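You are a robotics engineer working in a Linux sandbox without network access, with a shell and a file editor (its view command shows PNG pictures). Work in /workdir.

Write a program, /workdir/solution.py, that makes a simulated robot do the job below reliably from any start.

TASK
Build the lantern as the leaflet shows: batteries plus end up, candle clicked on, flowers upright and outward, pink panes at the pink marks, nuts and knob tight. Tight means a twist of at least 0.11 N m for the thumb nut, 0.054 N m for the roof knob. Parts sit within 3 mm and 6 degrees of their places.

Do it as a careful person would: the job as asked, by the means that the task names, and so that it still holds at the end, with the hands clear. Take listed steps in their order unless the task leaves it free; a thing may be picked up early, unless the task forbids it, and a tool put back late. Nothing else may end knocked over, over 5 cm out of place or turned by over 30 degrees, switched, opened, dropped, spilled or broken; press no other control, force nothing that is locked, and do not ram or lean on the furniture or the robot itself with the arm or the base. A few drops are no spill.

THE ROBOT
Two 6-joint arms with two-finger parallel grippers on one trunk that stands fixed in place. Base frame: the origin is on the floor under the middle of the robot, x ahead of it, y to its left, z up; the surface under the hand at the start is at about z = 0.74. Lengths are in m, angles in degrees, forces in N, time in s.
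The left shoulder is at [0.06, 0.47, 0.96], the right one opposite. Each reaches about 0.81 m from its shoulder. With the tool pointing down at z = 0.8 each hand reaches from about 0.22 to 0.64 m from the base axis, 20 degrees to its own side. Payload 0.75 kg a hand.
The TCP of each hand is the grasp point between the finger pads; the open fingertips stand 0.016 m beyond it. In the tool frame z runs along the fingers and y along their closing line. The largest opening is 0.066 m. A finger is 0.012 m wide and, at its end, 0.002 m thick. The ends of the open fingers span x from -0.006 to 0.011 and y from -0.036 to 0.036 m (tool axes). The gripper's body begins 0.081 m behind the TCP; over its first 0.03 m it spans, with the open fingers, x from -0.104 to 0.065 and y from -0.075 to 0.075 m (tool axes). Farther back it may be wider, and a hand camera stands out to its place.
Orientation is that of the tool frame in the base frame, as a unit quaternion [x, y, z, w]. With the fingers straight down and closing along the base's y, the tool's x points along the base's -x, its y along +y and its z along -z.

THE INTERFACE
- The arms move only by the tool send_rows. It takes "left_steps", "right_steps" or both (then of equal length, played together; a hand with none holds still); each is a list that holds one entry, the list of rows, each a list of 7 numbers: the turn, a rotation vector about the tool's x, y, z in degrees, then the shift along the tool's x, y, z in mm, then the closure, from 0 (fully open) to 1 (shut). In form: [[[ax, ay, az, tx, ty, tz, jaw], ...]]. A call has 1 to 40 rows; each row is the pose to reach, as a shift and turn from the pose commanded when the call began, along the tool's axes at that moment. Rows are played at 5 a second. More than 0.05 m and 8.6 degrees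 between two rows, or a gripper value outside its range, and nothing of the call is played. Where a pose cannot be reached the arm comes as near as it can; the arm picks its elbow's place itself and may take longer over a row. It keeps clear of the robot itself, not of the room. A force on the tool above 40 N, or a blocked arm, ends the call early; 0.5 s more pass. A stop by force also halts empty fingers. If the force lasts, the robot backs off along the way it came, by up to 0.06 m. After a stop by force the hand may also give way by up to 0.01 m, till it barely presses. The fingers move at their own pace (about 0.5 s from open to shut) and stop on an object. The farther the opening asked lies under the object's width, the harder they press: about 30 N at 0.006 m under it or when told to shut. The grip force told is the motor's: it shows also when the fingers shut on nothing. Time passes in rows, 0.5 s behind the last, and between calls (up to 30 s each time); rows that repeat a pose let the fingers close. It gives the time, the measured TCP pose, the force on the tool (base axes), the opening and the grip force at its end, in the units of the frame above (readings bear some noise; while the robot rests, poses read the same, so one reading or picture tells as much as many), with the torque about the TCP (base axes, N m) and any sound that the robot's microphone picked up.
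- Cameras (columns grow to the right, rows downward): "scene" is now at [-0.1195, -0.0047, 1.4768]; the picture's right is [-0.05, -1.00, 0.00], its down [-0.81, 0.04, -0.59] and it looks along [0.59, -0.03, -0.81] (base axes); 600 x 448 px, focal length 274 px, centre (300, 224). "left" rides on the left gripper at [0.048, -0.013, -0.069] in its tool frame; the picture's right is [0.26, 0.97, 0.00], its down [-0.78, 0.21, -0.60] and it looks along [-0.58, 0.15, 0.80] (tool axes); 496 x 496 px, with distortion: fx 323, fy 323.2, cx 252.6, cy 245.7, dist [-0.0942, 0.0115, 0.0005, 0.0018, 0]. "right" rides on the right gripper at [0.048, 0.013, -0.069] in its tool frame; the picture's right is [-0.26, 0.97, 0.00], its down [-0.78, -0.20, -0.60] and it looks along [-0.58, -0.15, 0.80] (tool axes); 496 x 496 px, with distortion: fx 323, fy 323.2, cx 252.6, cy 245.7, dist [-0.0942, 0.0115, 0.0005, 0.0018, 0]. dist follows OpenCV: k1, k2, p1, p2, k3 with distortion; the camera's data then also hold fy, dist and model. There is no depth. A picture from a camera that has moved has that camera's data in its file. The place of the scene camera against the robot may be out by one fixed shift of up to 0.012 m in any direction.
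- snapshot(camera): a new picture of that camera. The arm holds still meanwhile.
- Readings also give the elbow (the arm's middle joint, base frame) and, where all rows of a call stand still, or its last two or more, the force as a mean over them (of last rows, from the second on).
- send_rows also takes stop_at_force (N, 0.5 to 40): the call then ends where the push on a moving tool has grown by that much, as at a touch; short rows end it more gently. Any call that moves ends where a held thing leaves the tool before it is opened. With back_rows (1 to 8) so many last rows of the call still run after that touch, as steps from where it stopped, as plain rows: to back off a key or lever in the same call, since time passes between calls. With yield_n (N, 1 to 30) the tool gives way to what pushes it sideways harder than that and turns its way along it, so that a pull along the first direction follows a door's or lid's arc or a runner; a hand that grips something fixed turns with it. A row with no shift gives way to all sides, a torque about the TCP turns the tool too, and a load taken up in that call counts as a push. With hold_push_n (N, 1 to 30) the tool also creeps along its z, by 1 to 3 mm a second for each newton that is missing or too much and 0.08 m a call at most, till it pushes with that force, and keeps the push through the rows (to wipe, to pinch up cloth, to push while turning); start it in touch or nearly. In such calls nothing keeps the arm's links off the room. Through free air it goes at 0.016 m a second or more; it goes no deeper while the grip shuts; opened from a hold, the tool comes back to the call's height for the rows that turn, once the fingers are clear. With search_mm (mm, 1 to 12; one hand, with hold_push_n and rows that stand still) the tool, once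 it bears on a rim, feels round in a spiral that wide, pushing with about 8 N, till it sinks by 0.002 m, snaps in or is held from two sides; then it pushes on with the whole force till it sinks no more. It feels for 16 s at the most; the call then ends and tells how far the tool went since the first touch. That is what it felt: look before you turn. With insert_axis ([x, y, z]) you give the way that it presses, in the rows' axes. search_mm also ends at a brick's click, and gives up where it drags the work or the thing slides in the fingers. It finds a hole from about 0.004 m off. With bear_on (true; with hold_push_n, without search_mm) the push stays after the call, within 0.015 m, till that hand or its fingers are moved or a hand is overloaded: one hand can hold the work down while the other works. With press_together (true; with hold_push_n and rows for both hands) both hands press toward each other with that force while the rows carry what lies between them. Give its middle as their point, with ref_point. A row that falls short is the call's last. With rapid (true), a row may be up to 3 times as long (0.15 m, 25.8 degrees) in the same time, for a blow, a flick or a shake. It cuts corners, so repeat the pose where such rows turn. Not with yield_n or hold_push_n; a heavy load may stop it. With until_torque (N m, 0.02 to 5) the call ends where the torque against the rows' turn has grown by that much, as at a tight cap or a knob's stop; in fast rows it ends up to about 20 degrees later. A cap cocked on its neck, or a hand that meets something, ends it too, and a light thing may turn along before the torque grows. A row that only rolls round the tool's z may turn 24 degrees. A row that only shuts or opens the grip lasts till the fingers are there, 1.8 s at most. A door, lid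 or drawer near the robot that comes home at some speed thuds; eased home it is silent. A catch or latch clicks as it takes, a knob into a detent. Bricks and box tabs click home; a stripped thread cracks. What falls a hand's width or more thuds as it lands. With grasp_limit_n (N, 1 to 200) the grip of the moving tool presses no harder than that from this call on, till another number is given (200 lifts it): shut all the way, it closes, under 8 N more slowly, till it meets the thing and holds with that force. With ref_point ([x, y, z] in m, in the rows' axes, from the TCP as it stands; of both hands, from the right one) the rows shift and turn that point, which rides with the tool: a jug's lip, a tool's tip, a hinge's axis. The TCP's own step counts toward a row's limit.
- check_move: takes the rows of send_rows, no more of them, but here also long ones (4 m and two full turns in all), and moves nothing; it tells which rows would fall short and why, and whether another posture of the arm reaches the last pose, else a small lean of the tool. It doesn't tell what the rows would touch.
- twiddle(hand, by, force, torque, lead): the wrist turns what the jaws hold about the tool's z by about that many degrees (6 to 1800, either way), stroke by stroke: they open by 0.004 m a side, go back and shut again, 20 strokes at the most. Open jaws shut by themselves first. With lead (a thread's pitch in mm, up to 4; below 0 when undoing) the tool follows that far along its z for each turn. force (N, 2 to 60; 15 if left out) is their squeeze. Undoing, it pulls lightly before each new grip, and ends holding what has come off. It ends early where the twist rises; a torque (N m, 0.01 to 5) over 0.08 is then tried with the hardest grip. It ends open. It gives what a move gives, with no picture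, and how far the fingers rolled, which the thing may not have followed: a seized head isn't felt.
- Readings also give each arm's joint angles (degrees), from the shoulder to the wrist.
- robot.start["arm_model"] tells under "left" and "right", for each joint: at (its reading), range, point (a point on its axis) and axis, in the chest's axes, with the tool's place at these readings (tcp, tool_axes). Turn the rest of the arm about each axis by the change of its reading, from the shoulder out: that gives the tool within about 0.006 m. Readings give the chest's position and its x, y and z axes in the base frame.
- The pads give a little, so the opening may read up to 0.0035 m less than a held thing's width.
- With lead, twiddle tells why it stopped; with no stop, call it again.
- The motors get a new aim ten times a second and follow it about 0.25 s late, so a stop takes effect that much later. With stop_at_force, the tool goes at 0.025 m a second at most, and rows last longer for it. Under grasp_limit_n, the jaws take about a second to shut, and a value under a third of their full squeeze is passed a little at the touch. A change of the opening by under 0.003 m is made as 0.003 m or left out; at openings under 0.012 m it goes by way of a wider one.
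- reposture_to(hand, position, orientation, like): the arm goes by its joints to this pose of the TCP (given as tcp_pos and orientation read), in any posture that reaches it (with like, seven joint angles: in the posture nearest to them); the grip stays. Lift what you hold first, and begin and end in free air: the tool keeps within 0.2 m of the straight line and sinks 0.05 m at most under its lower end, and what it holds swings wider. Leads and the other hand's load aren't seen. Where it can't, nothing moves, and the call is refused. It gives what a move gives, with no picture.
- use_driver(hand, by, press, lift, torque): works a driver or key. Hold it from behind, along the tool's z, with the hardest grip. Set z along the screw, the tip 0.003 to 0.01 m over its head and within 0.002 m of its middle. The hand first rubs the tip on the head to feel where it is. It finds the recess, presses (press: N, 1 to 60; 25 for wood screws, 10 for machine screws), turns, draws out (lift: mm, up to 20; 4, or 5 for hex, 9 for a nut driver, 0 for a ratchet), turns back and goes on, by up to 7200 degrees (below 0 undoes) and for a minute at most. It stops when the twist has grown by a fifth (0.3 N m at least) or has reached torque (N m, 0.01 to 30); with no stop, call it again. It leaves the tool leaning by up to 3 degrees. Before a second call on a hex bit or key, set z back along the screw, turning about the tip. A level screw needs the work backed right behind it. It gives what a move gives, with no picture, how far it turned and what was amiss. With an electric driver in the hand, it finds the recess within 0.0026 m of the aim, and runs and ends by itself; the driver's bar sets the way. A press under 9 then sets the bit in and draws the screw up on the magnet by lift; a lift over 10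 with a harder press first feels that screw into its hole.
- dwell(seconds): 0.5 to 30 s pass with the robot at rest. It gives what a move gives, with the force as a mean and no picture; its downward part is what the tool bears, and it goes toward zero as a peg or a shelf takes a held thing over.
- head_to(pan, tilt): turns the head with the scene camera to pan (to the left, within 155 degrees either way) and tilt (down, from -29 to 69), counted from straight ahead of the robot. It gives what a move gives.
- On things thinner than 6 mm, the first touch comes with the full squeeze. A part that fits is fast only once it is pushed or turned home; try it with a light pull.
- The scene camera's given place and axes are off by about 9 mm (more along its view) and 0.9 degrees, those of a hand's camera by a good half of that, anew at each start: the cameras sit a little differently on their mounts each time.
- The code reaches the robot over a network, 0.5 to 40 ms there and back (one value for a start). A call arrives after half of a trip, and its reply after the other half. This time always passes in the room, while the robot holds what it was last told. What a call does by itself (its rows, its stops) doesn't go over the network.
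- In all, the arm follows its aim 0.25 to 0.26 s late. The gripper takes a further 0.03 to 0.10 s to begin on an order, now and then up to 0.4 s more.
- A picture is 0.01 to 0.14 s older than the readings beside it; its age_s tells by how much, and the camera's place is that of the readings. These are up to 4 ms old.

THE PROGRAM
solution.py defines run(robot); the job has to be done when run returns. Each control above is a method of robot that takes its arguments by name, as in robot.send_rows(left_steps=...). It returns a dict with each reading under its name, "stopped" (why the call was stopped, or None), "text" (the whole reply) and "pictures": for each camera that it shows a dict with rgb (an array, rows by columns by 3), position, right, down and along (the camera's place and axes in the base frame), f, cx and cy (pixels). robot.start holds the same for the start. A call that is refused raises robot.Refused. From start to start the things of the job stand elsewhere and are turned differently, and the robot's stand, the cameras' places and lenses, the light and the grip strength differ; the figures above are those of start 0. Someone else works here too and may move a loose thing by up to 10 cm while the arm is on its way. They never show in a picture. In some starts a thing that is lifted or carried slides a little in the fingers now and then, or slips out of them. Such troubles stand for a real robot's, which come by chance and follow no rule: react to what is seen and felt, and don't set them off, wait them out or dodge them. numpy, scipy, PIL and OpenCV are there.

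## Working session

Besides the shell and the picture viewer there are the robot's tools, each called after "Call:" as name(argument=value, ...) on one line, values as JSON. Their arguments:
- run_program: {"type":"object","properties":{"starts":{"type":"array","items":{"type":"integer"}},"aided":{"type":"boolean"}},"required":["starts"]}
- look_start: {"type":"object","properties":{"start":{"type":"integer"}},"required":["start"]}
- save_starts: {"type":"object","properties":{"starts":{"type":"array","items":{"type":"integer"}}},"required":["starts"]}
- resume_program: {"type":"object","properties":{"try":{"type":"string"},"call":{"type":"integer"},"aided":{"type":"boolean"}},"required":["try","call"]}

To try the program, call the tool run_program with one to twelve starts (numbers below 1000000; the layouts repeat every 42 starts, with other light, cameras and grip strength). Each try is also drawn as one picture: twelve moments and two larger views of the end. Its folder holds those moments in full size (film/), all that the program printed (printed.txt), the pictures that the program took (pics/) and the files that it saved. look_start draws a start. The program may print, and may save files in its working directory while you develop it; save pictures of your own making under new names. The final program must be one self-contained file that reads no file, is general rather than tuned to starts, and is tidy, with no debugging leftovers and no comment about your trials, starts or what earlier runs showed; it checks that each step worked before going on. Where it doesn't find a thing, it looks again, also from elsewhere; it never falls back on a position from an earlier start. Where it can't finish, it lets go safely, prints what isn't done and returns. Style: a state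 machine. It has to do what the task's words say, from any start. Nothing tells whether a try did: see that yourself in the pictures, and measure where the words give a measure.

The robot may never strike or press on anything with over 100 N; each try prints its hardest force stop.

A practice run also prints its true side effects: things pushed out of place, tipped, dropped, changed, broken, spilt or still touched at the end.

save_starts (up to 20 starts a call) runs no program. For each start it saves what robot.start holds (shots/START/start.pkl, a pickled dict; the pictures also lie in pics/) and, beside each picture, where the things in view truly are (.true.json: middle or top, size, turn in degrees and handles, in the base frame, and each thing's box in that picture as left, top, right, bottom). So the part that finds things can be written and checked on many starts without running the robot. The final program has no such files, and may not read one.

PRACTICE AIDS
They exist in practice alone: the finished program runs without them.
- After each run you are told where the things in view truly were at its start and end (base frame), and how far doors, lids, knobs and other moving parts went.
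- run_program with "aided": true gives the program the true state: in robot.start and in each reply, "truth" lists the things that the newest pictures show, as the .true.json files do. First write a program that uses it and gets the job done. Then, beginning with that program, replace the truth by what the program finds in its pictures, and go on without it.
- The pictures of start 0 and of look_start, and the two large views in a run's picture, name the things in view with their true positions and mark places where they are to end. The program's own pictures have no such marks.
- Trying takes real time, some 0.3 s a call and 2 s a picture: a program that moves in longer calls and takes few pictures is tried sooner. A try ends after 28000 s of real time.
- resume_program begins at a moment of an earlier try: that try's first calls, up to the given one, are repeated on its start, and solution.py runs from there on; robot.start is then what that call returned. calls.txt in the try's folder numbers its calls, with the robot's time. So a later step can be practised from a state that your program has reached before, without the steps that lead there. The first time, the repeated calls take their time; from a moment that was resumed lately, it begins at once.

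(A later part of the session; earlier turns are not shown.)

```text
[1960] plan roof knob
  chain 0.88 place right 6.4
[1960] place roof knob
  in hand [0.5  0.67] [ 0.13  0.31  0.06  0.19 -0.18 -0.29] wide [{'r': None, 'b': None}, {'r': 77, 'b': 59}] [-24.96   9.44  -8.64]
  hover miss [-0.17  0.36 -1.75] [1.6  1.44 0.  ]
  entered [ 0.45  0.18 -0.55]
  entered [ 0.33  0.02 -0.68]
  entered [ 0.15 -0.16 -0.6 ]
  entered [ 0.05 -0.16 -0.6 ]
  lift test 2.19 2.02
[1994] verify roof knob
  seat (array([0.7 , 0.54]), array([ 0.06,  0.57,  6.61, -0.11,  0.05,  0.  ]))
  seated [ 0.06  0.57  6.61 -0.11  0.05  0.  ] base [-24.86   9.1   -8.66]
[1996] screw roof knob
  stroke right 457.5 112.5 40.0
  height 6.1 creep [-0.86 -0.27] pull [0.6  0.19] aside [1.1  0.19] [-24.72   8.94  -8.81]
  height 5.52 creep [ 0.01 -0.01] pull [0.53 0.18] aside [2.03 0.11] [-24.89   8.89  -8.77]
  height 4.8 creep [-0.22 -0.83] pull [0.63 0.74] aside [1.73 0.19] [-24.67   8.79  -8.8 ]
  height 3.9 creep [0.84 0.84] pull [-0.02  0.08] aside [1.82 1.01] [-24.55   8.88  -8.7 ]
  height 3.22 creep [-0.87 -0.43] pull [0.6  0.37] aside [1.62 0.86] [-24.67   8.93  -8.86]
  height 2.37 creep [0.99 0.63] pull [-0.15 -0.11] aside [1.99 0.86] [-24.72   8.94  -8.84]
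  height 1.44 creep [-0.9  -0.57] pull [0.49 0.3 ] aside [1.36 1.26] [-24.71   8.93  -8.88]
  height 0.74 creep [-0.05  0.35] pull [0.48 0.03] aside [1.63 1.1 ] [-24.75   8.94  -8.84]
  height 0.69 creep [-0.39 -0.48] pull [0.7  0.36] aside [2.5 1.3] [-24.75   8.96  -8.85]
  height 0.53 creep [0.1  0.35] pull [0.56 0.08] aside [1.48 1.26] [-24.76   8.96  -8.86]
  twist [0.   0.09 0.06 0.14 0.18 0.11 0.21 0.2  0.24 0.29 0.28] idle [-0.01 -0.04 -0.   -0.01  0.04] height 0.57 [-24.5    8.78  -8.78]
  twist [0.   0.18 0.12 0.15 0.13 0.16 0.22 0.22 0.27 0.24 0.24] idle [-0.01 -0.04 -0.   -0.01  0.04] height 0.71 [-24.64   8.92  -8.84]
[2176] advance roof knob
[2176] choose 
  time 7333 cpu 194
[2176] finish 
The lantern is built.
calls 2180 time 7338 cpu 194 MB 206 goals left 0

start 114: the program ran to its end; ended at 3401 s after 1874 calls; force stops 0; side effects: none; picture: runs/044_start114/film.png
truly, at the start (base frame, m): battery holder middle [0.32, -0.388, 0.774], turned 18.0 degrees; battery middle [0.53, -0.275, 0.776], turned 83.0 degrees; corner post middle [0.545, 0.15, 0.811], turned -90.0 degrees; corner post middle [0.545, 0.21, 0.811], turned -90.0 degrees; corner post middle [0.545, 0.27, 0.811], turned -90.0 degrees; corner post middle [0.545, 0.33, 0.811], turned -90.0 degrees; pink flower pane middle [0.553, -0.18, 0.807], turned -90.0 degrees; blue flower pane middle [0.553, -0.31, 0.807], turned -90.0 degrees; pink flower pane middle [0.483, -0.18, 0.807], turned -90.0 degrees; blue flower pane middle [0.483, -0.31, 0.807], turned -90.0 degrees; top frame middle [0.39, 0.3, 0.768], turned -90.0 degrees; lantern roof middle [0.29, 0.121, 0.778], turned -172.0 degrees; candle middle [0.405, -0.245, 0.793], turned 90.0 degrees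; thumb nut middle [0.385, -0.131, 0.757], turned 110.0 degrees; thumb nut middle [0.34, -0.197, 0.757], turned -9.0 degrees; thumb nut middle [0.242, -0.244, 0.746], turned -76.0 degrees
truly, at the end (base frame, m): corner post middle [0.44, 0.071, 0.827], turned -110.0 degrees; corner post middle [0.498, -0.058, 0.827], turned 161.0 degrees; corner post middle [0.404, -0.023, 0.827], turned -21.0 degrees; pink flower pane middle [0.422, 0.024, 0.829], turned -111.0 degrees; blue flower pane middle [0.451, -0.041, 0.829], turned -21.0 degrees; top frame middle [0.469, 0.006, 0.89], turned -20.0 degrees; lantern roof middle [0.469, 0.006, 0.914], turned 28.0 degrees; thumb nut middle [0.533, 0.035, 0.899], turned 125.0 degrees; thumb nut middle [0.498, -0.058, 0.899], turned -143.0 degrees; thumb nut middle [0.44, 0.071, 0.899], turned 169.0 degrees; thumb nut middle [0.404, -0.023, 0.899], turned 101.0 degrees; roof knob middle [0.469, 0.006, 0.942], turned -85.0 degrees
 9.] [('knob', 64, 90, 2, 0), ('knob', 65, 90, 2, 2), ('knob', 38, 83, 1, 179), (' nut', 27, 99, 0, 0)]
[1628] plan roof knob
  chain 1.76 place right 6.4
[1628] pick roof knob
  before grasp 0.65 124 [ 0.6  -0.37  0.29 -0.27 -0.22 -0.  ]
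  approach miss [-1.14  0.16 -0.96]
  gap 24.8 of 25.4
  in hand [0.51] [-0.05  0.05 -0.56  0.02  0.21 -0.05] wide [{'r': None, 'b': None}] [-12.01   7.94 -20.23]
[1638] plan roof knob
  chain 0.76 place right 6.4
[1638] place roof knob
  in hand [0.48 0.55] [ 0.06  0.01 -0.49 -0.08  0.01  0.13] wide [{'r': None, 'b': None}, {'r': None, 'b': 76}] [-11.92   7.83 -20.28]
  hover miss [0.07 0.58 0.49] [1.2  1.18 0.  ]
  entered [1.27 2.24 4.54]
  entered [-1.16  0.28  0.17]
  entered [-0.02 -0.17 -1.07]
  entered [ 0.71  0.78 -0.87]
  lift test 1.45 1.34
[1672] verify roof knob
  seat (array([0.6 , 0.55]), array([ 0.21,  1.14,  6.7 , -0.45,  0.11, -0.  ]))
  seated [ 0.21  1.14  6.7  -0.45  0.11 -0.  ] base [-11.67   7.35 -20.46]
[1674] screw roof knob
  stroke left 367.5 112.5 40.0
  height 6.69 creep [-1.03  0.16] pull [ 1.97 -0.94] aside [1.07 0.09] [-12.39   8.3  -20.1 ]
  height 5.56 creep [ 1.37 -0.03] pull [ 2.07 -1.65] aside [ 1.2  -0.04] [-12.08   7.95 -20.08]
  height 5.05 creep [-0.54 -0.65] pull [ 3.49 -1.86] aside [1.57 0.25] [-12.44   8.31 -20.01]
  height 4.24 creep [ 0.07 -0.07] pull [ 4.34 -2.46] aside [1.77 0.05] [-12.56   8.31 -20.  ]
  height 3.46 creep [-0.06 -0.22] pull [ 5.2  -2.88] aside [ 2.14 -0.17] [-12.38   8.17 -20.  ]
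  height 2.57 creep [ 0.46 -0.04] pull [ 5.62 -3.39] aside [ 1.31 -0.27] [-12.22   8.01 -19.96]
  height 1.62 creep [-0.27 -0.36] pull [ 6.5  -3.62] aside [ 2.28 -0.52] [-12.03   7.82 -19.94]
  height 0.99 creep [ 0.65 -0.66] pull [ 6.66 -3.6 ] aside [ 2.22 -0.25] [-11.86   7.6  -19.98]
  height 0.93 creep [-0.13  0.73] pull [ 6.8  -4.22] aside [ 0.75 -0.68] [-11.72   7.49 -20.01]
  height 0.98 creep [-0.25 -0.42] pull [ 6.95 -3.96] aside [ 1.07 -0.91] [-11.56   7.35 -19.98]
  height 1.03 creep [ 0.2  -0.32] pull [ 6.98 -3.92] aside [ 1.81 -0.18] [-11.42   7.23 -19.98]
  twist [0.   0.08 0.04 0.11 0.06 0.05 0.16 0.25 0.21 0.22 0.17] idle [ 0.02 -0.04  0.03  0.05  0.01] height 0.96 [-11.42   7.18 -20.01]
  twist [0.   0.05 0.03 0.06 0.04 0.09 0.13 0.13 0.17 0.18 0.23] idle [ 0.02 -0.04  0.03  0.05  0.01] height 0.66 [-11.29   7.12 -20.12]
[1870] advance roof knob
[1870] choose 
  time 6454 cpu 217
[1870] finish 
The lantern is built.
calls 1874 time 6459 cpu 217 MB 206 goals left 0

start 122: the program ran to its end; ended at 3362 s after 1932 calls; force stops 0; side effects: none; picture: runs/044_start122/film.png
truly, at the start (base frame, m): battery holder middle [0.365, -0.078, 0.774], turned 68.0 degrees; battery middle [0.658, 0.075, 0.765], turned 148.0 degrees; battery middle [0.505, 0.141, 0.776], turned -148.0 degrees; corner post middle [0.595, 0.15, 0.811], turned -90.0 degrees; corner post middle [0.595, 0.21, 0.811], turned -90.0 degrees; corner post middle [0.595, 0.27, 0.811], turned -90.0 degrees; corner post middle [0.595, 0.33, 0.811], turned -90.0 degrees; pink flower pane middle [0.603, -0.18, 0.807], turned -90.0 degrees; blue flower pane middle [0.603, -0.31, 0.807], turned -90.0 degrees; pink flower pane middle [0.533, -0.18, 0.807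], turned -90.0 degrees; blue flower pane middle [0.533, -0.31, 0.807], turned -90.0 degrees; top frame middle [0.44, 0.3, 0.768], turned -90.0 degrees; lantern roof middle [0.354, 0.157, 0.778], turned 116.0 degrees; candle middle [0.455, -0.245, 0.793], turned 90.0 degrees; thumb nut middle [0.311, -0.141, 0.746], turned -100.0 degrees; thumb nut middle [0.402, -0.199, 0.757], turned -175.0 degrees
truly, at the end (base frame, m): corner post middle [0.591, 0.042, 0.827], turned 83.0 degrees; corner post middle [0.492, 0.055, 0.827], turned -97.0 degrees; corner post middle [0.48, -0.046, 0.827], turned -97.0 degrees; corner post middle [0.579, -0.057, 0.827], turned -97.0 degrees; pink flower pane middle [0.485, 0.004, 0.829], turned -97.0 degrees; blue flower pane middle [0.542, 0.049, 0.829], turned 173.0 degrees; blue flower pane middle [0.53, -0.052, 0.829], turned -7.0 degrees; top frame middle [0.535, -0.001, 0.89], turned -7.0 degrees; lantern roof middle [0.536, -0.001, 0.914], turned -142.0 degrees; thumb nut middle [0.591, 0.043, 0.899], turned 98.0 degrees; thumb nut middle [0.579, -0.057, 0.899], turned -94.0 degrees; thumb nut middle [0.48, -0.045, 0.899], turned 138.0 degrees; thumb nut middle [0.492, 0.054, 0.899], turned -133.0 degrees; roof knob middle [0.536, -0.001, 0.942], turned -50.0 degrees
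([0.67, 0.7 ]), array([ 0.03, -0.21, -0.05, -0.16,  0.17, -0.  ]))
  seated [ 0.03 -0.21 -0.05 -0.16  0.17 -0.  ] base [ 7.43  0.62 -6.48]
[1679] advance roof
[1679] choose 
  time 5835 cpu 150
[1679] inspect roof knob
  seen [-105. -373.   10.] [('knob', 60, 88, 2, 0), ('knob', 61, 90, 2, 2), (' nut', 26, 100, 0, 0), ('knob', 31, 85, 1, 179)]
[1687] plan roof knob
  chain 1.93 place right 6.4
[1687] pick roof knob
  before grasp 0.63 120 [-0.05 -0.47 -0.08  0.76 -0.81  0.01]
  approach miss [ 1.47 -0.49 -0.9 ]
  gap 25.0 of 25.4
  in hand [0.7] [-0.04  0.01  0.52 -0.17 -0.47 -0.2 ] wide [{'r': None, 'b': None}] [ 7.45  0.68 -6.47]
[1698] plan roof knob
  chain 0.7 place right 6.4
[1698] place roof knob
  in hand [0.7  0.55] [ 1.27 -0.23 -0.72 -1.37 -1.48 -1.76] wide [{'r': 85, 'b': 82}, {'r': 77, 'b': 60}] [ 7.45  0.36 -6.54]
  hover miss [-0.49  0.04  0.3 ] [0. 0. 0.]
  entered [ 1.35 -0.19  0.64]
  entered [ 0.36 -0.14  0.35]
  entered [-0.41 -0.59  0.28]
  entered [0.72 0.37 0.19]
  lift test 2.38 2.31
[1728] verify roof knob
  seat (array([0.66, 0.7 ]), array([ 0.74,  0.61,  6.63,  0.57, -0.99,  0.  ]))
  seated [ 0.74  0.61  6.63  0.57 -0.99  0.  ] base [ 7.77  0.18 -6.44]
[1730] screw roof knob
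  stroke right 82.5 75.0 40.0
  height 6.28 creep [-0.31  0.26] pull [-0.3  -0.22] aside [-0.85  1.19] [ 7.58  0.5  -6.47]
  height 5.54 creep [-0.75 -0.02] pull [-0.19 -0.22] aside [-1.61  2.29] [ 7.23  0.63 -6.47]
  height 4.76 creep [-0.3  -0.66] pull [-0.45  0.23] aside [-1.84  2.05] [ 7.45  0.46 -6.5 ]
  height 4.12 creep [0.84 0.71] pull [-1.47 -0.31] aside [-1.43  2.18] [ 7.35  0.32 -6.5 ]
  height 3.42 creep [-0.92 -0.72] pull [-1.17  0.19] aside [-1.67  2.08] [ 7.45  0.6  -6.57]
  height 2.58 creep [-0.05 -0.1 ] pull [-1.53  0.21] aside [-1.45  2.07] [ 7.53  0.51 -6.47]
  height 1.64 creep [-0.09  0.05] pull [-1.78  0.11] aside [-1.33  2.27] [ 7.35  0.62 -6.49]
  height 0.74 creep [-0.06  0.07] pull [-2.03  0.02] aside [-1.35  1.97] [ 7.3   0.56 -6.56]
  height 0.55 creep [ 0.27 -0.29] pull [-2.52  0.16] aside [-1.64  2.12] [ 7.52  0.89 -6.47]
  twist [0.   0.07 0.04 0.13 0.14 0.11 0.15 0.19 0.18 0.24 0.23] idle [ 0.01  0.02 -0.03  0.01  0.02] height 0.57 [ 7.51  0.45 -6.42]
  twist [0.   0.01 0.11 0.12 0.11 0.18 0.18 0.14 0.18 0.17 0.22] idle [ 0.01  0.02 -0.03  0.01  0.02] height 0.56 [ 7.43  0.19 -6.52]
[1928] advance roof knob
[1928] choose 
  time 6809 cpu 163
[1928] finish 
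The lantern is built.
calls 1932 time 6814 cpu 163 MB 205 goals left 0

start 123: the program ran to its end; ended at 3058 s after 1752 calls; force stops 0; side effects: none; picture: runs/044_start123/film.png
truly, at the start (base frame, m): battery holder middle [0.398, -0.168, 0.774], turned -2.0 degrees; battery middle [0.607, 0.097, 0.765], turned -168.0 degrees; battery middle [0.321, -0.285, 0.776], turned 111.0 degrees; corner post middle [0.545, 0.15, 0.811], turned -90.0 degrees; corner post middle [0.545, 0.21, 0.811], turned -90.0 degrees; corner post middle [0.545, 0.27, 0.811], turned -90.0 degrees; corner post middle [0.545, 0.33, 0.811], turned -90.0 degrees; pink flower pane middle [0.553, -0.18, 0.807], turned -90.0 degrees; blue flower pane middle [0.553, -0.31, 0.807], turned -90.0 degrees; pink flower pane middle [0.483, -0.18, 0.807], turned -90.0 degrees; blue flower pane middle [0.483, -0.31, 0.807], turned -90.0 degrees; top frame middle [0.39, 0.3, 0.768], turned -90.0 degrees; lantern roof middle [0.307, 0.136, 0.778], turned 53.0 degrees; candle middle [0.405, -0.245, 0.793], turned 90.0 degrees; thumb nut middle [0.327, -0.071, 0.757], turned 50.0 degrees; thumb nut middle [0.267, -0.146, 0.751], turned 145.0 degrees
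truly, at the end (base frame, m): corner post middle [0.439, 0.054, 0.827], turned -102.0 degrees; corner post middle [0.417, -0.044, 0.827], turned -102.0 degrees; corner post middle [0.515, -0.065, 0.827], turned -103.0 degrees; pink flower pane middle [0.427, 0.005, 0.829], turned -102.0 degrees; blue flower pane middle [0.466, -0.054, 0.829], turned -12.0 degrees; top frame middle [0.477, -0.006, 0.89], turned -12.0 degrees; lantern roof middle [0.478, -0.006, 0.914], turned -15.0 degrees; thumb nut middle [0.515, -0.065, 0.899], turned 33.0 degrees; thumb nut middle [0.417, -0.044, 0.899], turned -151.0 degrees; thumb nut middle [0.537, 0.032, 0.899], turned -73.0 degrees; thumb nut middle [0.439, 0.054, 0.899], turned -105.0 degrees; roof knob middle [0.478, -0.006, 0.942], turned -55.0 degrees
.58]
[1533] verify roof
  seat (array([0.69, 0.76]), array([-0.08, -0.06, -0.02, -0.13, -0.05,  0.  ]))
  seated [-0.08 -0.06 -0.02 -0.13 -0.05  0.  ] base [ -2.06  -4.43 -11.69]
[1535] advance roof
[1535] choose 
  time 5469 cpu 148
[1535] inspect roof knob
  seen [ -44. -309.    9.] [('knob', 63, 93, 2, 0), ('knob', 64, 93, 2, 2), ('knob', 47, 93, 2, 179), (' nut', 32, 97, 1, 90)]
[1543] plan roof knob
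  chain 1.82 place right 6.4
[1543] pick roof knob
  before grasp 0.66 121 [ 0.23  0.37 -0.01  0.37 -0.63 -0.  ]
  approach miss [ 1.22  0.53 -0.76]
  gap 24.8 of 25.4
  in hand [0.78] [-0.54 -0.05  0.    0.81 -0.04  0.97] wide [{'r': None, 'b': None}] [ -2.06  -4.43 -11.69]
[1556] plan roof knob
  chain 0.64 place right 6.4
[1556] place roof knob
  in hand [0.8  0.62] [ 1.12  0.01 -1.52 -0.13 -0.77 -0.19] wide [{'r': 88, 'b': 85}, {'r': 78, 'b': 50}] [ -2.    -4.7  -11.64]
  hover miss [ 0.08 -0.4  -2.97] [ 1.98 -1.79  0.  ]
  entered [ 0.43 -0.33 -0.46]
  entered [ 0.17 -0.6  -0.35]
  entered [ 0.4   0.98 -0.32]
  entered [-0.65 -0.4  -0.89]
  lift test 2.22 2.11
[1584] verify roof knob
  seat (array([0.62, 0.75]), array([-0.55, -0.23,  6.99,  0.1 , -0.87, -0.  ]))
  seated [-0.55 -0.23  6.99  0.1  -0.87 -0.  ] base [ -1.6   -4.78 -11.82]
[1586] screw roof knob
  stroke left 367.5 112.5 40.0
  height 6.29 creep [-0.22 -0.24] pull [0.21 0.3 ] aside [ 0.49 -0.44] [ -2.07  -5.34 -11.97]
  height 5.45 creep [ 0.92 -0.6 ] pull [-0.4   0.85] aside [1.96 0.27] [ -1.98  -5.48 -12.07]
  height 4.54 creep [-0.87  0.96] pull [0.31 0.26] aside [2.07 0.37] [ -2.11  -5.5  -12.09]
  height 3.81 creep [-0.15 -0.24] pull [0.46 0.56] aside [2.41 0.21] [ -2.51  -5.31 -11.85]
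  height 2.99 creep [ 0.38 -0.01] pull [0.23 0.67] aside [1.86 0.51] [ -2.67  -5.25 -11.83]
  height 2.23 creep [0.17 0.25] pull [0.17 0.58] aside [ 1.58 -0.26] [ -2.67  -5.24 -11.83]
  height 1.48 creep [0.45 0.36] pull [-0.08  0.44] aside [ 1.5  -0.07] [ -2.64  -5.33 -11.88]
  height 0.6 creep [0.2  0.09] pull [-0.14  0.47] aside [ 1.72 -0.08] [ -2.67  -5.11 -11.92]
  twist [ 0.   -0.05 -0.03 -0.01 -0.05  0.08 -0.06  0.15  0.18  0.21  0.19] idle [ 0.05 -0.02  0.    0.02  0.04] height 0.46 [ -2.64  -5.2  -11.99]
  twist [ 0.    0.07 -0.    0.03  0.09  0.11  0.18  0.19  0.21  0.23  0.23] idle [ 0.05 -0.02  0.    0.02  0.04] height 0.47 [ -2.58  -5.18 -12.08]
[1748] advance roof knob
[1748] choose 
  time 6317 cpu 159
[1748] finish 
The lantern is built.
calls 1752 time 6322 cpu 159 MB 205 goals left 0

start 96: the program ran to its end; ended at 3356 s after 1910 calls; force stops 0; side effects: none; picture: runs/044_start96/film.png
truly, at the start (base frame, m): battery holder middle [0.358, -0.405, 0.77], turned -122.0 degrees; corner post middle [0.545, 0.15, 0.811], turned -90.0 degrees; corner post middle [0.545, 0.21, 0.811], turned -90.0 degrees; corner post middle [0.545, 0.27, 0.811], turned -90.0 degrees; corner post middle [0.545, 0.33, 0.811], turned -90.0 degrees; pink flower pane middle [0.553, -0.18, 0.807], turned -90.0 degrees; blue flower pane middle [0.553, -0.31, 0.807], turned -90.0 degrees; pink flower pane middle [0.483, -0.18, 0.807], turned -90.0 degrees; blue flower pane middle [0.483, -0.31, 0.807], turned -90.0 degrees; top frame middle [0.39, 0.3, 0.768], turned -90.0 degrees; lantern roof middle [0.308, 0.114, 0.778], turned -145.0 degrees; candle middle [0.405, -0.245, 0.793], turned 90.0 degrees; thumb nut middle [0.324, -0.118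, 0.757], turned 153.0 degrees; thumb nut middle [0.328, -0.201, 0.757], turned -169.0 degrees; thumb nut middle [0.289, -0.255, 0.757], turned 168.0 degrees; thumb nut middle [0.355, -0.311, 0.757], turned 175.0 degrees
truly, at the end (base frame, m): corner post middle [0.427, -0.043, 0.827], turned -99.0 degrees; corner post middle [0.443, 0.056, 0.827], turned -100.0 degrees; corner post middle [0.526, -0.058, 0.827], turned -99.0 degrees; pink flower pane middle [0.434, 0.007, 0.829], turned -99.0 degrees; top frame middle [0.484, -0.001, 0.89], turned -9.0 degrees; lantern roof middle [0.484, -0.002, 0.914], turned -125.0 degrees; thumb nut middle [0.542, 0.04, 0.899], turned 29.0 degrees; thumb nut middle [0.427, -0.043, 0.899], turned -37.0 degrees; thumb nut middle [0.443, 0.056, 0.899], turned -114.0 degrees; roof knob middle [0.484, -0.002, 0.942], turned -82.0 degrees
-0.44 -0.05 -0.08  0.26  0.  ] base [ 4.15 -0.88 -8.34]
[1679] advance roof
[1679] choose 
  time 5786 cpu 165
[1679] inspect roof knob
  seen [ -25. -413.   -2.] [('knob', 52, 96, 2, 0), ('knob', 54, 97, 2, 1), ('knob', 41, 94, 2, 179), (' nut', 25, 100, 0, 0)]
[1687] plan roof knob
  chain 1.89 place right 6.4
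[1687] pick roof knob
  before grasp 0.49 113 [-0.07  0.99  0.16 -0.23  0.2   0.01]
  approach miss [-0.34 -1.4  -1.17]
  gap 24.7 of 25.4
  in hand [0.61] [-1.12  0.13 -0.98  0.33 -1.74 -0.26] wide [{'r': None, 'b': None}] [ 4.16 -0.89 -8.34]
[1697] plan roof knob
  chain 1.12 place right 6.4
[1697] place roof knob
  in hand [0.53 0.69] [-0.11  0.12  0.41 -0.26  1.16  0.2 ] wide [{'r': None, 'b': 79}, {'r': 76, 'b': 55}] [ 3.92 -1.19 -8.34]
  hover miss [-0.52 -0.28 -1.89] [0.91 0.03 0.  ]
  entered [ 0.88  0.93 -0.85]
  entered [-0.03 -0.28 -1.04]
  entered [-0.02 -0.24 -1.05]
  entered [ 0.6   0.58 -0.83]
  lift test 2.33 2.44
[1726] verify roof knob
  seat (array([0.65, 0.46]), array([ 0.63,  0.56,  6.52, -0.17,  0.56, -0.  ]))
  seated [ 0.63  0.56  6.52 -0.17  0.56 -0.  ] base [ 4.08 -1.58 -9.15]
[1728] screw roof knob
  stroke left 367.5 105.0 40.0
  height 6.53 creep [-0.06 -0.03] pull [0.04 0.02] aside [0.93 0.11] [ 4.58 -1.04 -8.93]
  height 5.62 creep [-0.31 -0.71] pull [0.25 0.52] aside [1.15 0.54] [ 4.46 -1.53 -8.86]
  height 5.0 creep [0.18 0.08] pull [0.11 0.41] aside [1.07 0.21] [ 4.67 -1.27 -8.95]
  height 4.17 creep [0.11 0.13] pull [0.02 0.28] aside [0.73 1.08] [ 4.82 -1.3  -8.97]
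  height 3.44 creep [0.11 0.63] pull [-0.07 -0.19] aside [0.57 0.65] [ 4.84 -1.32 -8.99]
  height 2.34 creep [ 0.32 -0.51] pull [-0.3   0.19] aside [1.1  1.02] [ 4.87 -1.35 -9.  ]
  height 1.47 creep [-0.41  0.57] pull [ 0.   -0.23] aside [0.81 0.72] [ 4.88 -1.38 -8.99]
  height 0.7 creep [ 0.32 -0.57] pull [-0.24  0.2 ] aside [1.03 0.66] [ 4.86 -1.57 -8.94]
  height 0.6 creep [-0.62  0.51] pull [ 0.2  -0.16] aside [1.39 0.65] [ 4.87 -1.59 -8.94]
  height 0.56 creep [ 0.32 -0.37] pull [-0.08  0.12] aside [1.04 1.  ] [ 4.89 -1.61 -8.94]
  twist [ 0.    0.12 -0.02  0.04  0.05  0.12  0.1   0.13  0.18  0.18  0.24] idle [-0.03 -0.03 -0.06 -0.    0.02] height 0.59 [ 4.9  -1.58 -8.98]
  twist [0.   0.13 0.03 0.09 0.12 0.04 0.07 0.18 0.21 0.2  0.3 ] idle [-0.03 -0.03 -0.06 -0.    0.02] height 0.52 [ 4.96 -1.43 -9.06]
[1906] advance roof knob
[1906] choose 
  time 6698 cpu 179
[1906] finish 
The lantern is built.
calls 1910 time 6703 cpu 179 MB 203 goals left 0

start 89: the program ran to its end; ended at 3210 s after 1830 calls; force stops 0; side effects: none; picture: runs/044_start89/film.png
truly, at the start (base frame, m): battery holder middle [0.398, -0.41, 0.769], turned 126.0 degrees; battery middle [0.425, 0.183, 0.776], turned 151.0 degrees; battery middle [0.287, -0.031, 0.776], turned 123.0 degrees; corner post middle [0.545, 0.15, 0.811], turned -90.0 degrees; corner post middle [0.545, 0.21, 0.811], turned -90.0 degrees; corner post middle [0.545, 0.27, 0.811], turned -90.0 degrees; corner post middle [0.545, 0.33, 0.811], turned -90.0 degrees; pink flower pane middle [0.553, -0.18, 0.807], turned -90.0 degrees; blue flower pane middle [0.553, -0.31, 0.807], turned -90.0 degrees; pink flower pane middle [0.483, -0.18, 0.807], turned -90.0 degrees; blue flower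 pane middle [0.483, -0.31, 0.807], turned -90.0 degrees; top frame middle [0.39, 0.3, 0.768], turned -90.0 degrees; lantern roof middle [0.335, 0.13, 0.778], turned -5.0 degrees; candle middle [0.419, -0.24, 0.778], turned 58.0 degrees; thumb nut middle [0.36, -0.091, 0.757], turned -57.0 degrees; thumb nut middle [0.247, -0.104, 0.746], turned -89.0 degrees
truly, at the end (base frame, m): corner post middle [0.406, -0.038, 0.827], turned -109.0 degrees; corner post middle [0.44, 0.056, 0.827], turned -108.0 degrees; corner post middle [0.501, -0.071, 0.827], turned -110.0 degrees; corner post middle [0.534, 0.024, 0.827], turned -109.0 degrees; pink flower pane middle [0.424, 0.009, 0.829], turned -110.0 degrees; top frame middle [0.47, -0.007, 0.89], turned -19.0 degrees; lantern roof middle [0.47, -0.007, 0.914], turned -46.0 degrees; thumb nut middle [0.501, -0.071, 0.899], turned -128.0 degrees; thumb nut middle [0.534, 0.023, 0.899], turned 95.0 degrees; thumb nut middle [0.439, 0.056, 0.899], turned 10.0 degrees; thumb nut middle [0.407, -0.038, 0.899], turned 158.0 degrees; roof knob middle [0.47, -0.007, 0.942], turned -165.0 degrees
 right 6.4
[1584] pick roof knob
  before grasp 0.75 118 [ 0.85 -0.27 -0.05 -0.6  -0.5   0.  ]
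  approach miss [1.4  0.12 0.45]
  gap 24.6 of 25.4
  in hand [0.82] [-0.5  -0.3   0.51 -0.47  2.42 -0.26] wide [{'r': None, 'b': None}] [-10.61  -8.06 -19.11]
[1596] plan roof knob
  chain 0.54 place right 6.4
[1596] place roof knob
  in hand [0.72 0.5 ] [ 0.44 -0.11 -0.25 -2.02  3.93 -1.35] wide [{'r': 85, 'b': 74}, {'r': 84, 'b': 73}] [-10.53  -8.41 -19.14]
  hover miss [-0.01  0.77  0.53] [1.57 0.45 0.  ]
  entered [ 3.06 -1.29 -0.3 ]
  entered [ 1.06 -1.53 -0.16]
  entered [ 1.07 -0.39 -0.33]
  entered [ 0.05 -1.6  -0.27]
  lift test 3.17 3.1
[1624] verify roof knob
  seat (array([0.55, 0.77]), array([-0.3 , -0.27,  6.94,  0.26, -0.54, -0.02]))
  seated [-0.3  -0.27  6.94  0.26 -0.54 -0.02] base [-10.41  -8.76 -19.12]
[1626] screw roof knob
  stroke right 472.5 127.5 40.0
  height 6.61 creep [-0.14  0.02] pull [1.25 0.94] aside [0.59 0.73] [-10.49  -8.74 -19.12]
  height 5.74 creep [-0.16  0.07] pull [2.39 1.76] aside [1.21 0.28] [-10.63  -8.81 -19.06]
  height 5.11 creep [0.59 0.53] pull [2.88 2.18] aside [0.74 0.78] [-10.45  -8.83 -19.06]
  height 4.44 creep [0.77 0.47] pull [3.18 2.63] aside [0.26 1.42] [-10.08  -8.93 -19.13]
  height 3.63 creep [-0.14  0.19] pull [4.09 3.22] aside [0.4  0.82] [-10.09  -8.74 -19.12]
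  height 2.83 creep [ 0.   -0.25] pull [4.8  4.07] aside [0.78 0.92] [-10.11  -8.88 -19.15]
  height 2.08 creep [0.09 0.18] pull [5.36 4.56] aside [0.63 1.09] [ -9.65  -8.96 -19.18]
  height 1.28 creep [ 0.22 -0.13] pull [5.78 5.19] aside [0.1  1.29] [ -9.68  -8.75 -19.21]
  height 0.95 creep [0.13 0.63] pull [6.13 5.14] aside [0.72 1.11] [ -9.52  -8.51 -19.16]
  height 0.62 creep [-0.05 -0.19] pull [6.04 5.25] aside [0.28 0.95] [ -9.47  -8.71 -19.21]
  height 0.75 creep [0.06 0.13] pull [6.06 5.23] aside [0.57 1.39] [ -9.56  -8.38 -19.16]
  height 0.69 creep [ 0.12 -0.22] pull [5.93 5.37] aside [0.12 0.54] [ -9.47  -8.54 -19.21]
  height 0.98 creep [ 0.23 -0.1 ] pull [5.85 5.46] aside [0.74 1.14] [ -9.43  -8.24 -19.2 ]
  twist [0.   0.17 0.22 0.18 0.13 0.14 0.2  0.22 0.27 0.24 0.23] idle [ 0.06 -0.03 -0.01  0.    0.05] height 0.68 [ -9.52  -8.59 -19.25]
  twist [ 0.   -0.03  0.12  0.12  0.11  0.17  0.2   0.18  0.19  0.24  0.23] idle [ 0.06 -0.03 -0.01  0.    0.05] height 0.52 [ -9.59  -8.67 -19.3 ]
[1826] advance roof knob
[1826] choose 
  time 6516 cpu 160
[1826] finish 
The lantern is built.
calls 1830 time 6522 cpu 161 MB 201 goals left 0

start 110: the program ran to its end; ended at 3028 s after 1715 calls; force stops 0; side effects: none; picture: runs/044_start110/film.png
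truly, at the start (base frame, m): battery holder middle [0.392, 0.065, 0.774], turned 105.0 degrees; battery middle [0.293, 0.136, 0.776], turned 49.0 degrees; battery middle [0.313, -0.356, 0.776], turned -129.0 degrees; corner post middle [0.545, 0.05, 0.811], turned -90.0 degrees; corner post middle [0.545, 0.11, 0.811], turned -90.0 degrees; corner post middle [0.545, 0.17, 0.811], turned -90.0 degrees; corner post middle [0.545, 0.23, 0.811], turned -90.0 degrees; pink flower pane middle [0.553, -0.28, 0.807], turned -90.0 degrees; blue flower pane middle [0.553, -0.41, 0.807], turned -90.0 degrees; pink flower pane middle [0.483, -0.28, 0.807], turned -90.0 degrees; blue flower pane middle [0.483, -0.41, 0.807], turned -90.0 degrees; top frame middle [0.39, 0.2, 0.768], turned -90.0 degrees; lantern roof middle [0.645, 0.214, 0.767], turned 121.0 degrees; candle middle [0.437, -0.335, 0.778], turned 9.0 degrees; thumb nut middle [0.284, -0.164, 0.757], turned -88.0 degrees; thumb nut middle [0.353, -0.269, 0.757], turned 84.0 degrees
truly, at the end (base frame, m): corner post middle [0.427, -0.138, 0.827], turned 176.0 degrees; corner post middle [0.434, -0.037, 0.827], turned 176.0 degrees; corner post middle [0.528, -0.144, 0.827], turned -94.0 degrees; corner post middle [0.534, -0.044, 0.827], turned -94.0 degrees; pink flower pane middle [0.43, -0.087, 0.829], turned -94.0 degrees; blue flower pane middle [0.484, -0.041, 0.829], turned 176.0 degrees; blue flower pane middle [0.478, -0.141, 0.829], turned -4.0 degrees; top frame middle [0.481, -0.091, 0.89], turned -94.0 degrees; lantern roof middle [0.481, -0.09, 0.914], turned 109.0 degrees; thumb nut middle [0.534, -0.043, 0.899], turned 142.0 degrees; thumb nut middle [0.527, -0.143, 0.899], turned -59.0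 degrees; thumb nut middle [0.428, -0.137, 0.899], turned -22.0 degrees; thumb nut middle [0.434, -0.037, 0.899], turned -28.0 degrees; roof knob middle [0.481, -0.09, 0.942], turned -13.0 degrees
ray([0.56, 0.72]), array([-0.51,  0.21, -0.03, -0.1 ,  0.21,  0.  ]))
  seated [-0.51  0.21 -0.03 -0.1   0.21  0.  ] base [ 0.63 10.23 -3.29]
[1522] advance roof
[1522] choose 
  time 5284 cpu 150
[1522] inspect roof knob
  seen [ -45. -338.    9.] [('knob', 64, 93, 2, 0), ('knob', 64, 95, 2, 0), ('knob', 41, 83, 2, 179), (' nut', 23, 100, 0, 0)]
[1530] plan roof knob
  chain 1.71 place right 6.4
[1530] pick roof knob
  before grasp 0.65 121 [ 0.07  0.17 -0.03  0.73 -0.68 -0.  ]
  approach miss [ 1.2  -0.16  1.51]
  gap 24.2 of 25.4
  in hand [0.74] [-0.15  0.09  0.44  1.11 -1.15  1.34] wide [{'r': None, 'b': None}] [ 0.62 10.27 -3.31]
[1541] plan roof knob
  chain 0.4 place right 6.4
[1541] place roof knob
  in hand [0.72 0.62] [ 0.92 -0.19 -1.62 -0.7   0.19 -0.84] wide [{'r': 92, 'b': 78}, {'r': 78, 'b': 69}] [ 0.51 10.09 -3.28]
  hover miss [ 0.5  -0.54 -2.02] [0.51 2.48 0.  ]
  entered [ 1.53 -0.32 -0.55]
  entered [ 1.07 -0.24 -0.73]
  entered [-0.46 -0.32 -0.69]
  entered [ 0.54  0.91 -0.65]
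  lift test 2.2 3.41
[1575] verify roof knob
  seat (array([0.64, 0.67]), array([ 1.51, -0.36,  7.32, -0.63, -1.16,  0.01]))
  seated [ 1.51 -0.36  7.32 -0.63 -1.16  0.01] base [ 0.25  9.64 -3.22]
[1577] screw roof knob
  stroke right 472.5 142.5 10.0
  height 6.21 creep [-0.3   0.03] pull [ 0.15 -0.94] aside [-0.65  1.34] [ 0.59  9.6  -3.28]
  height 6.08 creep [-0.41 -0.86] pull [ 0.35 -1.14] aside [-1.54  2.14] [ 0.77  9.49 -3.23]
  height 5.85 creep [-0.75  0.19] pull [ 0.77 -2.08] aside [-2.27  2.48] [ 0.7   9.57 -3.2 ]
  height 5.19 creep [ 0.23 -0.4 ] pull [ 0.47 -2.48] aside [-2.7   2.23] [ 0.68  9.45 -3.3 ]
  height 4.03 creep [-0.02 -0.2 ] pull [ 0.38 -3.  ] aside [-2.59  2.25] [ 0.63  9.5  -3.28]
  height 3.15 creep [0.19 0.01] pull [ 0.15 -3.58] aside [-2.43  2.79] [ 0.58  9.4  -3.26]
  height 2.24 creep [-0.11  0.42] pull [ 0.15 -4.48] aside [-2.51  2.93] [ 0.61  9.77 -3.24]
  height 1.4 creep [0.01 0.05] pull [ 0.09 -4.98] aside [-2.46  2.66] [ 0.41  9.59 -3.28]
  height 0.59 creep [-0.58 -0.25] pull [ 0.45 -5.16] aside [-2.98  2.26] [ 0.42  9.27 -3.22]
  twist [0.   0.05 0.12 0.11 0.13 0.14 0.12 0.04 0.12 0.16 0.19] idle [-0.03  0.01  0.01 -0.02  0.01] height 0.7 [ 0.15  8.98 -3.32]
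  twist [0.   0.15 0.1  0.04 0.16 0.11 0.23 0.25 0.24] idle [-0.03  0.01  0.01 -0.02  0.01] height 0.91 [ 0.12  8.7  -3.35]
[1711] advance roof knob
[1711] choose 
  time 6066 cpu 162
[1711] finish 
The lantern is built.
calls 1715 time 6073 cpu 162 MB 200 goals left 0

start 119: the program ran to its end; ended at 3174 s after 1889 calls; force stops 1, the hardest at 40 N; side effects: none; picture: runs/044_start119/film.png
truly, at the start (base frame, m): battery holder middle [0.301, -0.05, 0.764], turned 99.0 degrees; battery middle [0.294, -0.258, 0.765], turned -75.0 degrees; battery middle [0.356, 0.063, 0.776], turned -87.0 degrees; corner post middle [0.595, 0.15, 0.811], turned -90.0 degrees; corner post middle [0.595, 0.21, 0.811], turned -90.0 degrees; corner post middle [0.595, 0.27, 0.811], turned -90.0 degrees; corner post middle [0.595, 0.33, 0.811], turned -90.0 degrees; pink flower pane middle [0.603, -0.18, 0.807], turned -90.0 degrees; blue flower pane middle [0.603, -0.31, 0.807], turned -90.0 degrees; pink flower pane middle [0.533, -0.18, 0.807], turned -90.0 degrees; blue flower pane middle [0.533, -0.31, 0.807], turned -90.0 degrees; top frame middle [0.44, 0.3, 0.768], turned -90.0 degrees; lantern roof middle [0.378, 0.155, 0.778], turned 42.0 degrees; candle middle [0.461, -0.268, 0.778], turned -149.0 degrees; thumb nut middle [0.434, -0.102, 0.757], turned -8.0 degrees; thumb nut middle [0.315, -0.225, 0.749], turned 92.0 degrees
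truly, at the end (base frame, m): corner post middle [0.468, -0.054, 0.827], turned -95.0 degrees; corner post middle [0.569, -0.064, 0.827], turned 175.0 degrees; corner post middle [0.478, 0.046, 0.827], turned -97.0 degrees; pink flower pane middle [0.472, -0.005, 0.829], turned -96.0 degrees; blue flower pane middle [0.518, -0.059, 0.829], turned -6.0 degrees; top frame middle [0.523, -0.009, 0.89], turned -5.0 degrees; lantern roof middle [0.523, -0.008, 0.914], turned 89.0 degrees; thumb nut middle [0.469, -0.054, 0.899], turned -73.0 degrees; thumb nut middle [0.478, 0.046, 0.899], turned -71.0 degrees; thumb nut middle [0.578, 0.036, 0.899], turned -116.0 degrees; thumb nut middle [0.568, -0.063, 0.899], turned -17.0 degrees; roof knob middle [0.523, -0.008, 0.942], turned 8.0 degrees
f
  seat (array([0.72, 0.69]), array([ 0.59, -0.36, -0.17, -0.11,  0.16, -0.  ]))
  seated [ 0.59 -0.36 -0.17 -0.11  0.16 -0.  ] base [-3.45 -5.93 -4.97]
[1630] advance roof
[1630] choose 
  time 5817 cpu 145
[1630] inspect roof knob
  seen [ -42. -404.    0.] [('knob', 59, 92, 2, 24), ('knob', 60, 92, 2, 26), ('knob', 60, 92, 2, 26), (' nut', 34, 100, 1, 15)]
[1638] plan roof knob
  chain 2.07 place right 6.4
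[1638] pick roof knob
  before grasp 0.46 110 [ 1.01 -0.83  0.09  0.87 -0.67 -0.46]
  approach miss [-0.62  0.94 -0.22]
  gap 24.8 of 25.4
  in hand [0.59] [ 0.01  0.12 -0.56  0.03  0.68 -0.02] wide [{'r': None, 'b': None}] [-3.55 -5.89 -4.96]
[1647] plan roof knob
  chain 0.85 place right 6.4
[1647] place roof knob
  in hand [0.55 0.68] [ 0.05 -0.06  0.57 -0.42  1.85  0.39] wide [{'r': None, 'b': None}, {'r': 80, 'b': 74}] [-3.48 -6.03 -4.96]
  hover miss [ 0.05 -0.3  -1.25] [1.29 0.69 0.  ]
  entered [ 1.78  0.87 -0.76]
  entered [ 0.03 -0.34 -1.38]
  lift test 2.52 2.16
[1677] verify roof knob
  seat (array([0.68, 0.55]), array([ 0.33,  1.48,  6.15,  0.28, -0.15,  0.  ]))
  seated [ 0.33  1.48  6.15  0.28 -0.15  0.  ] base [-3.41 -6.92 -5.03]
[1679] screw roof knob
  stroke left 352.5 75.0 40.0
  height 6.08 creep [ 0.13 -0.51] pull [0.18 0.95] aside [-0.05  0.46] [-3.43 -7.47 -5.13]
  height 5.31 creep [ 0.29 -0.47] pull [0.19 1.75] aside [0.03 0.92] [-3.1  -7.48 -5.16]
  height 4.42 creep [0.18 0.68] pull [0.27 1.69] aside [0.26 1.41] [-2.95 -7.62 -5.25]
  height 3.62 creep [-0.7   0.43] pull [0.99 1.81] aside [0.15 1.23] [-3.28 -7.53 -5.14]
  height 2.8 creep [0.04 0.15] pull [1.11 2.13] aside [0.43 1.42] [-3.06 -7.68 -5.18]
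  height 2.2 creep [ 0.36 -0.28] pull [0.99 2.72] aside [0.1  1.24] [-3.08 -7.72 -5.19]
  height 1.31 creep [-0.91  0.1 ] pull [1.78 2.99] aside [0.32 0.97] [-3.12 -7.68 -5.2 ]
  height 0.49 creep [-0.02 -0.02] pull [1.87 3.31] aside [0.22 0.98] [-3.16 -7.63 -5.2 ]
  twist [ 0.    0.01  0.04  0.04 -0.03  0.01  0.01  0.06  0.01  0.06  0.05] idle [ 0.04  0.02 -0.03 -0.04 -0.03] height 0.41 [-3.27 -7.57 -5.24]
  twist [ 0.    0.01  0.05  0.02  0.    0.03 -0.01  0.02  0.07  0.09  0.16] idle [ 0.04  0.02 -0.03 -0.04 -0.03] height 0.31 [-3.32 -7.57 -5.23]
  twist [0.   0.09 0.11 0.11 0.2  0.07 0.02 0.17 0.27 0.29 0.27] idle [ 0.04  0.02 -0.03 -0.04 -0.03] height 0.3 [-3.38 -7.49 -5.26]
[1885] advance roof knob
[1885] choose 
  time 6783 cpu 158
[1885] finish 
The lantern is built.
calls 1889 time 6789 cpu 158 MB 213 goals left 0

start 101: the program ran to its end; ended at 3924 s after 2383 calls; force stops 1, the hardest at 40 N; side effects: none; picture: runs/044_start101/film.png
truly, at the start (base frame, m): battery holder middle [0.437, -0.236, 0.774], turned -38.0 degrees; battery middle [0.514, 0.111, 0.776], turned -97.0 degrees; battery middle [0.395, 0.153, 0.776], turned 4.0 degrees; corner post middle [0.595, 0.1, 0.811], turned -90.0 degrees; corner post middle [0.595, 0.16, 0.811], turned -90.0 degrees; corner post middle [0.595, 0.22, 0.811], turned -90.0 degrees; corner post middle [0.595, 0.28, 0.811], turned -90.0 degrees; pink flower pane middle [0.603, -0.23, 0.807], turned -90.0 degrees; blue flower pane middle [0.603, -0.36, 0.807], turned -90.0 degrees; pink flower pane middle [0.533, -0.23, 0.807], turned -90.0 degrees; blue flower pane middle [0.533, -0.36, 0.807], turned -90.0 degrees; top frame middle [0.44, 0.25, 0.768], turned -90.0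 degrees; lantern roof middle [0.359, 0.073, 0.778], turned -10.0 degrees; candle middle [0.447, -0.348, 0.778], turned -168.0 degrees; thumb nut middle [0.406, -0.129, 0.757], turned -135.0 degrees; thumb nut middle [0.331, -0.267, 0.757], turned 113.0 degrees
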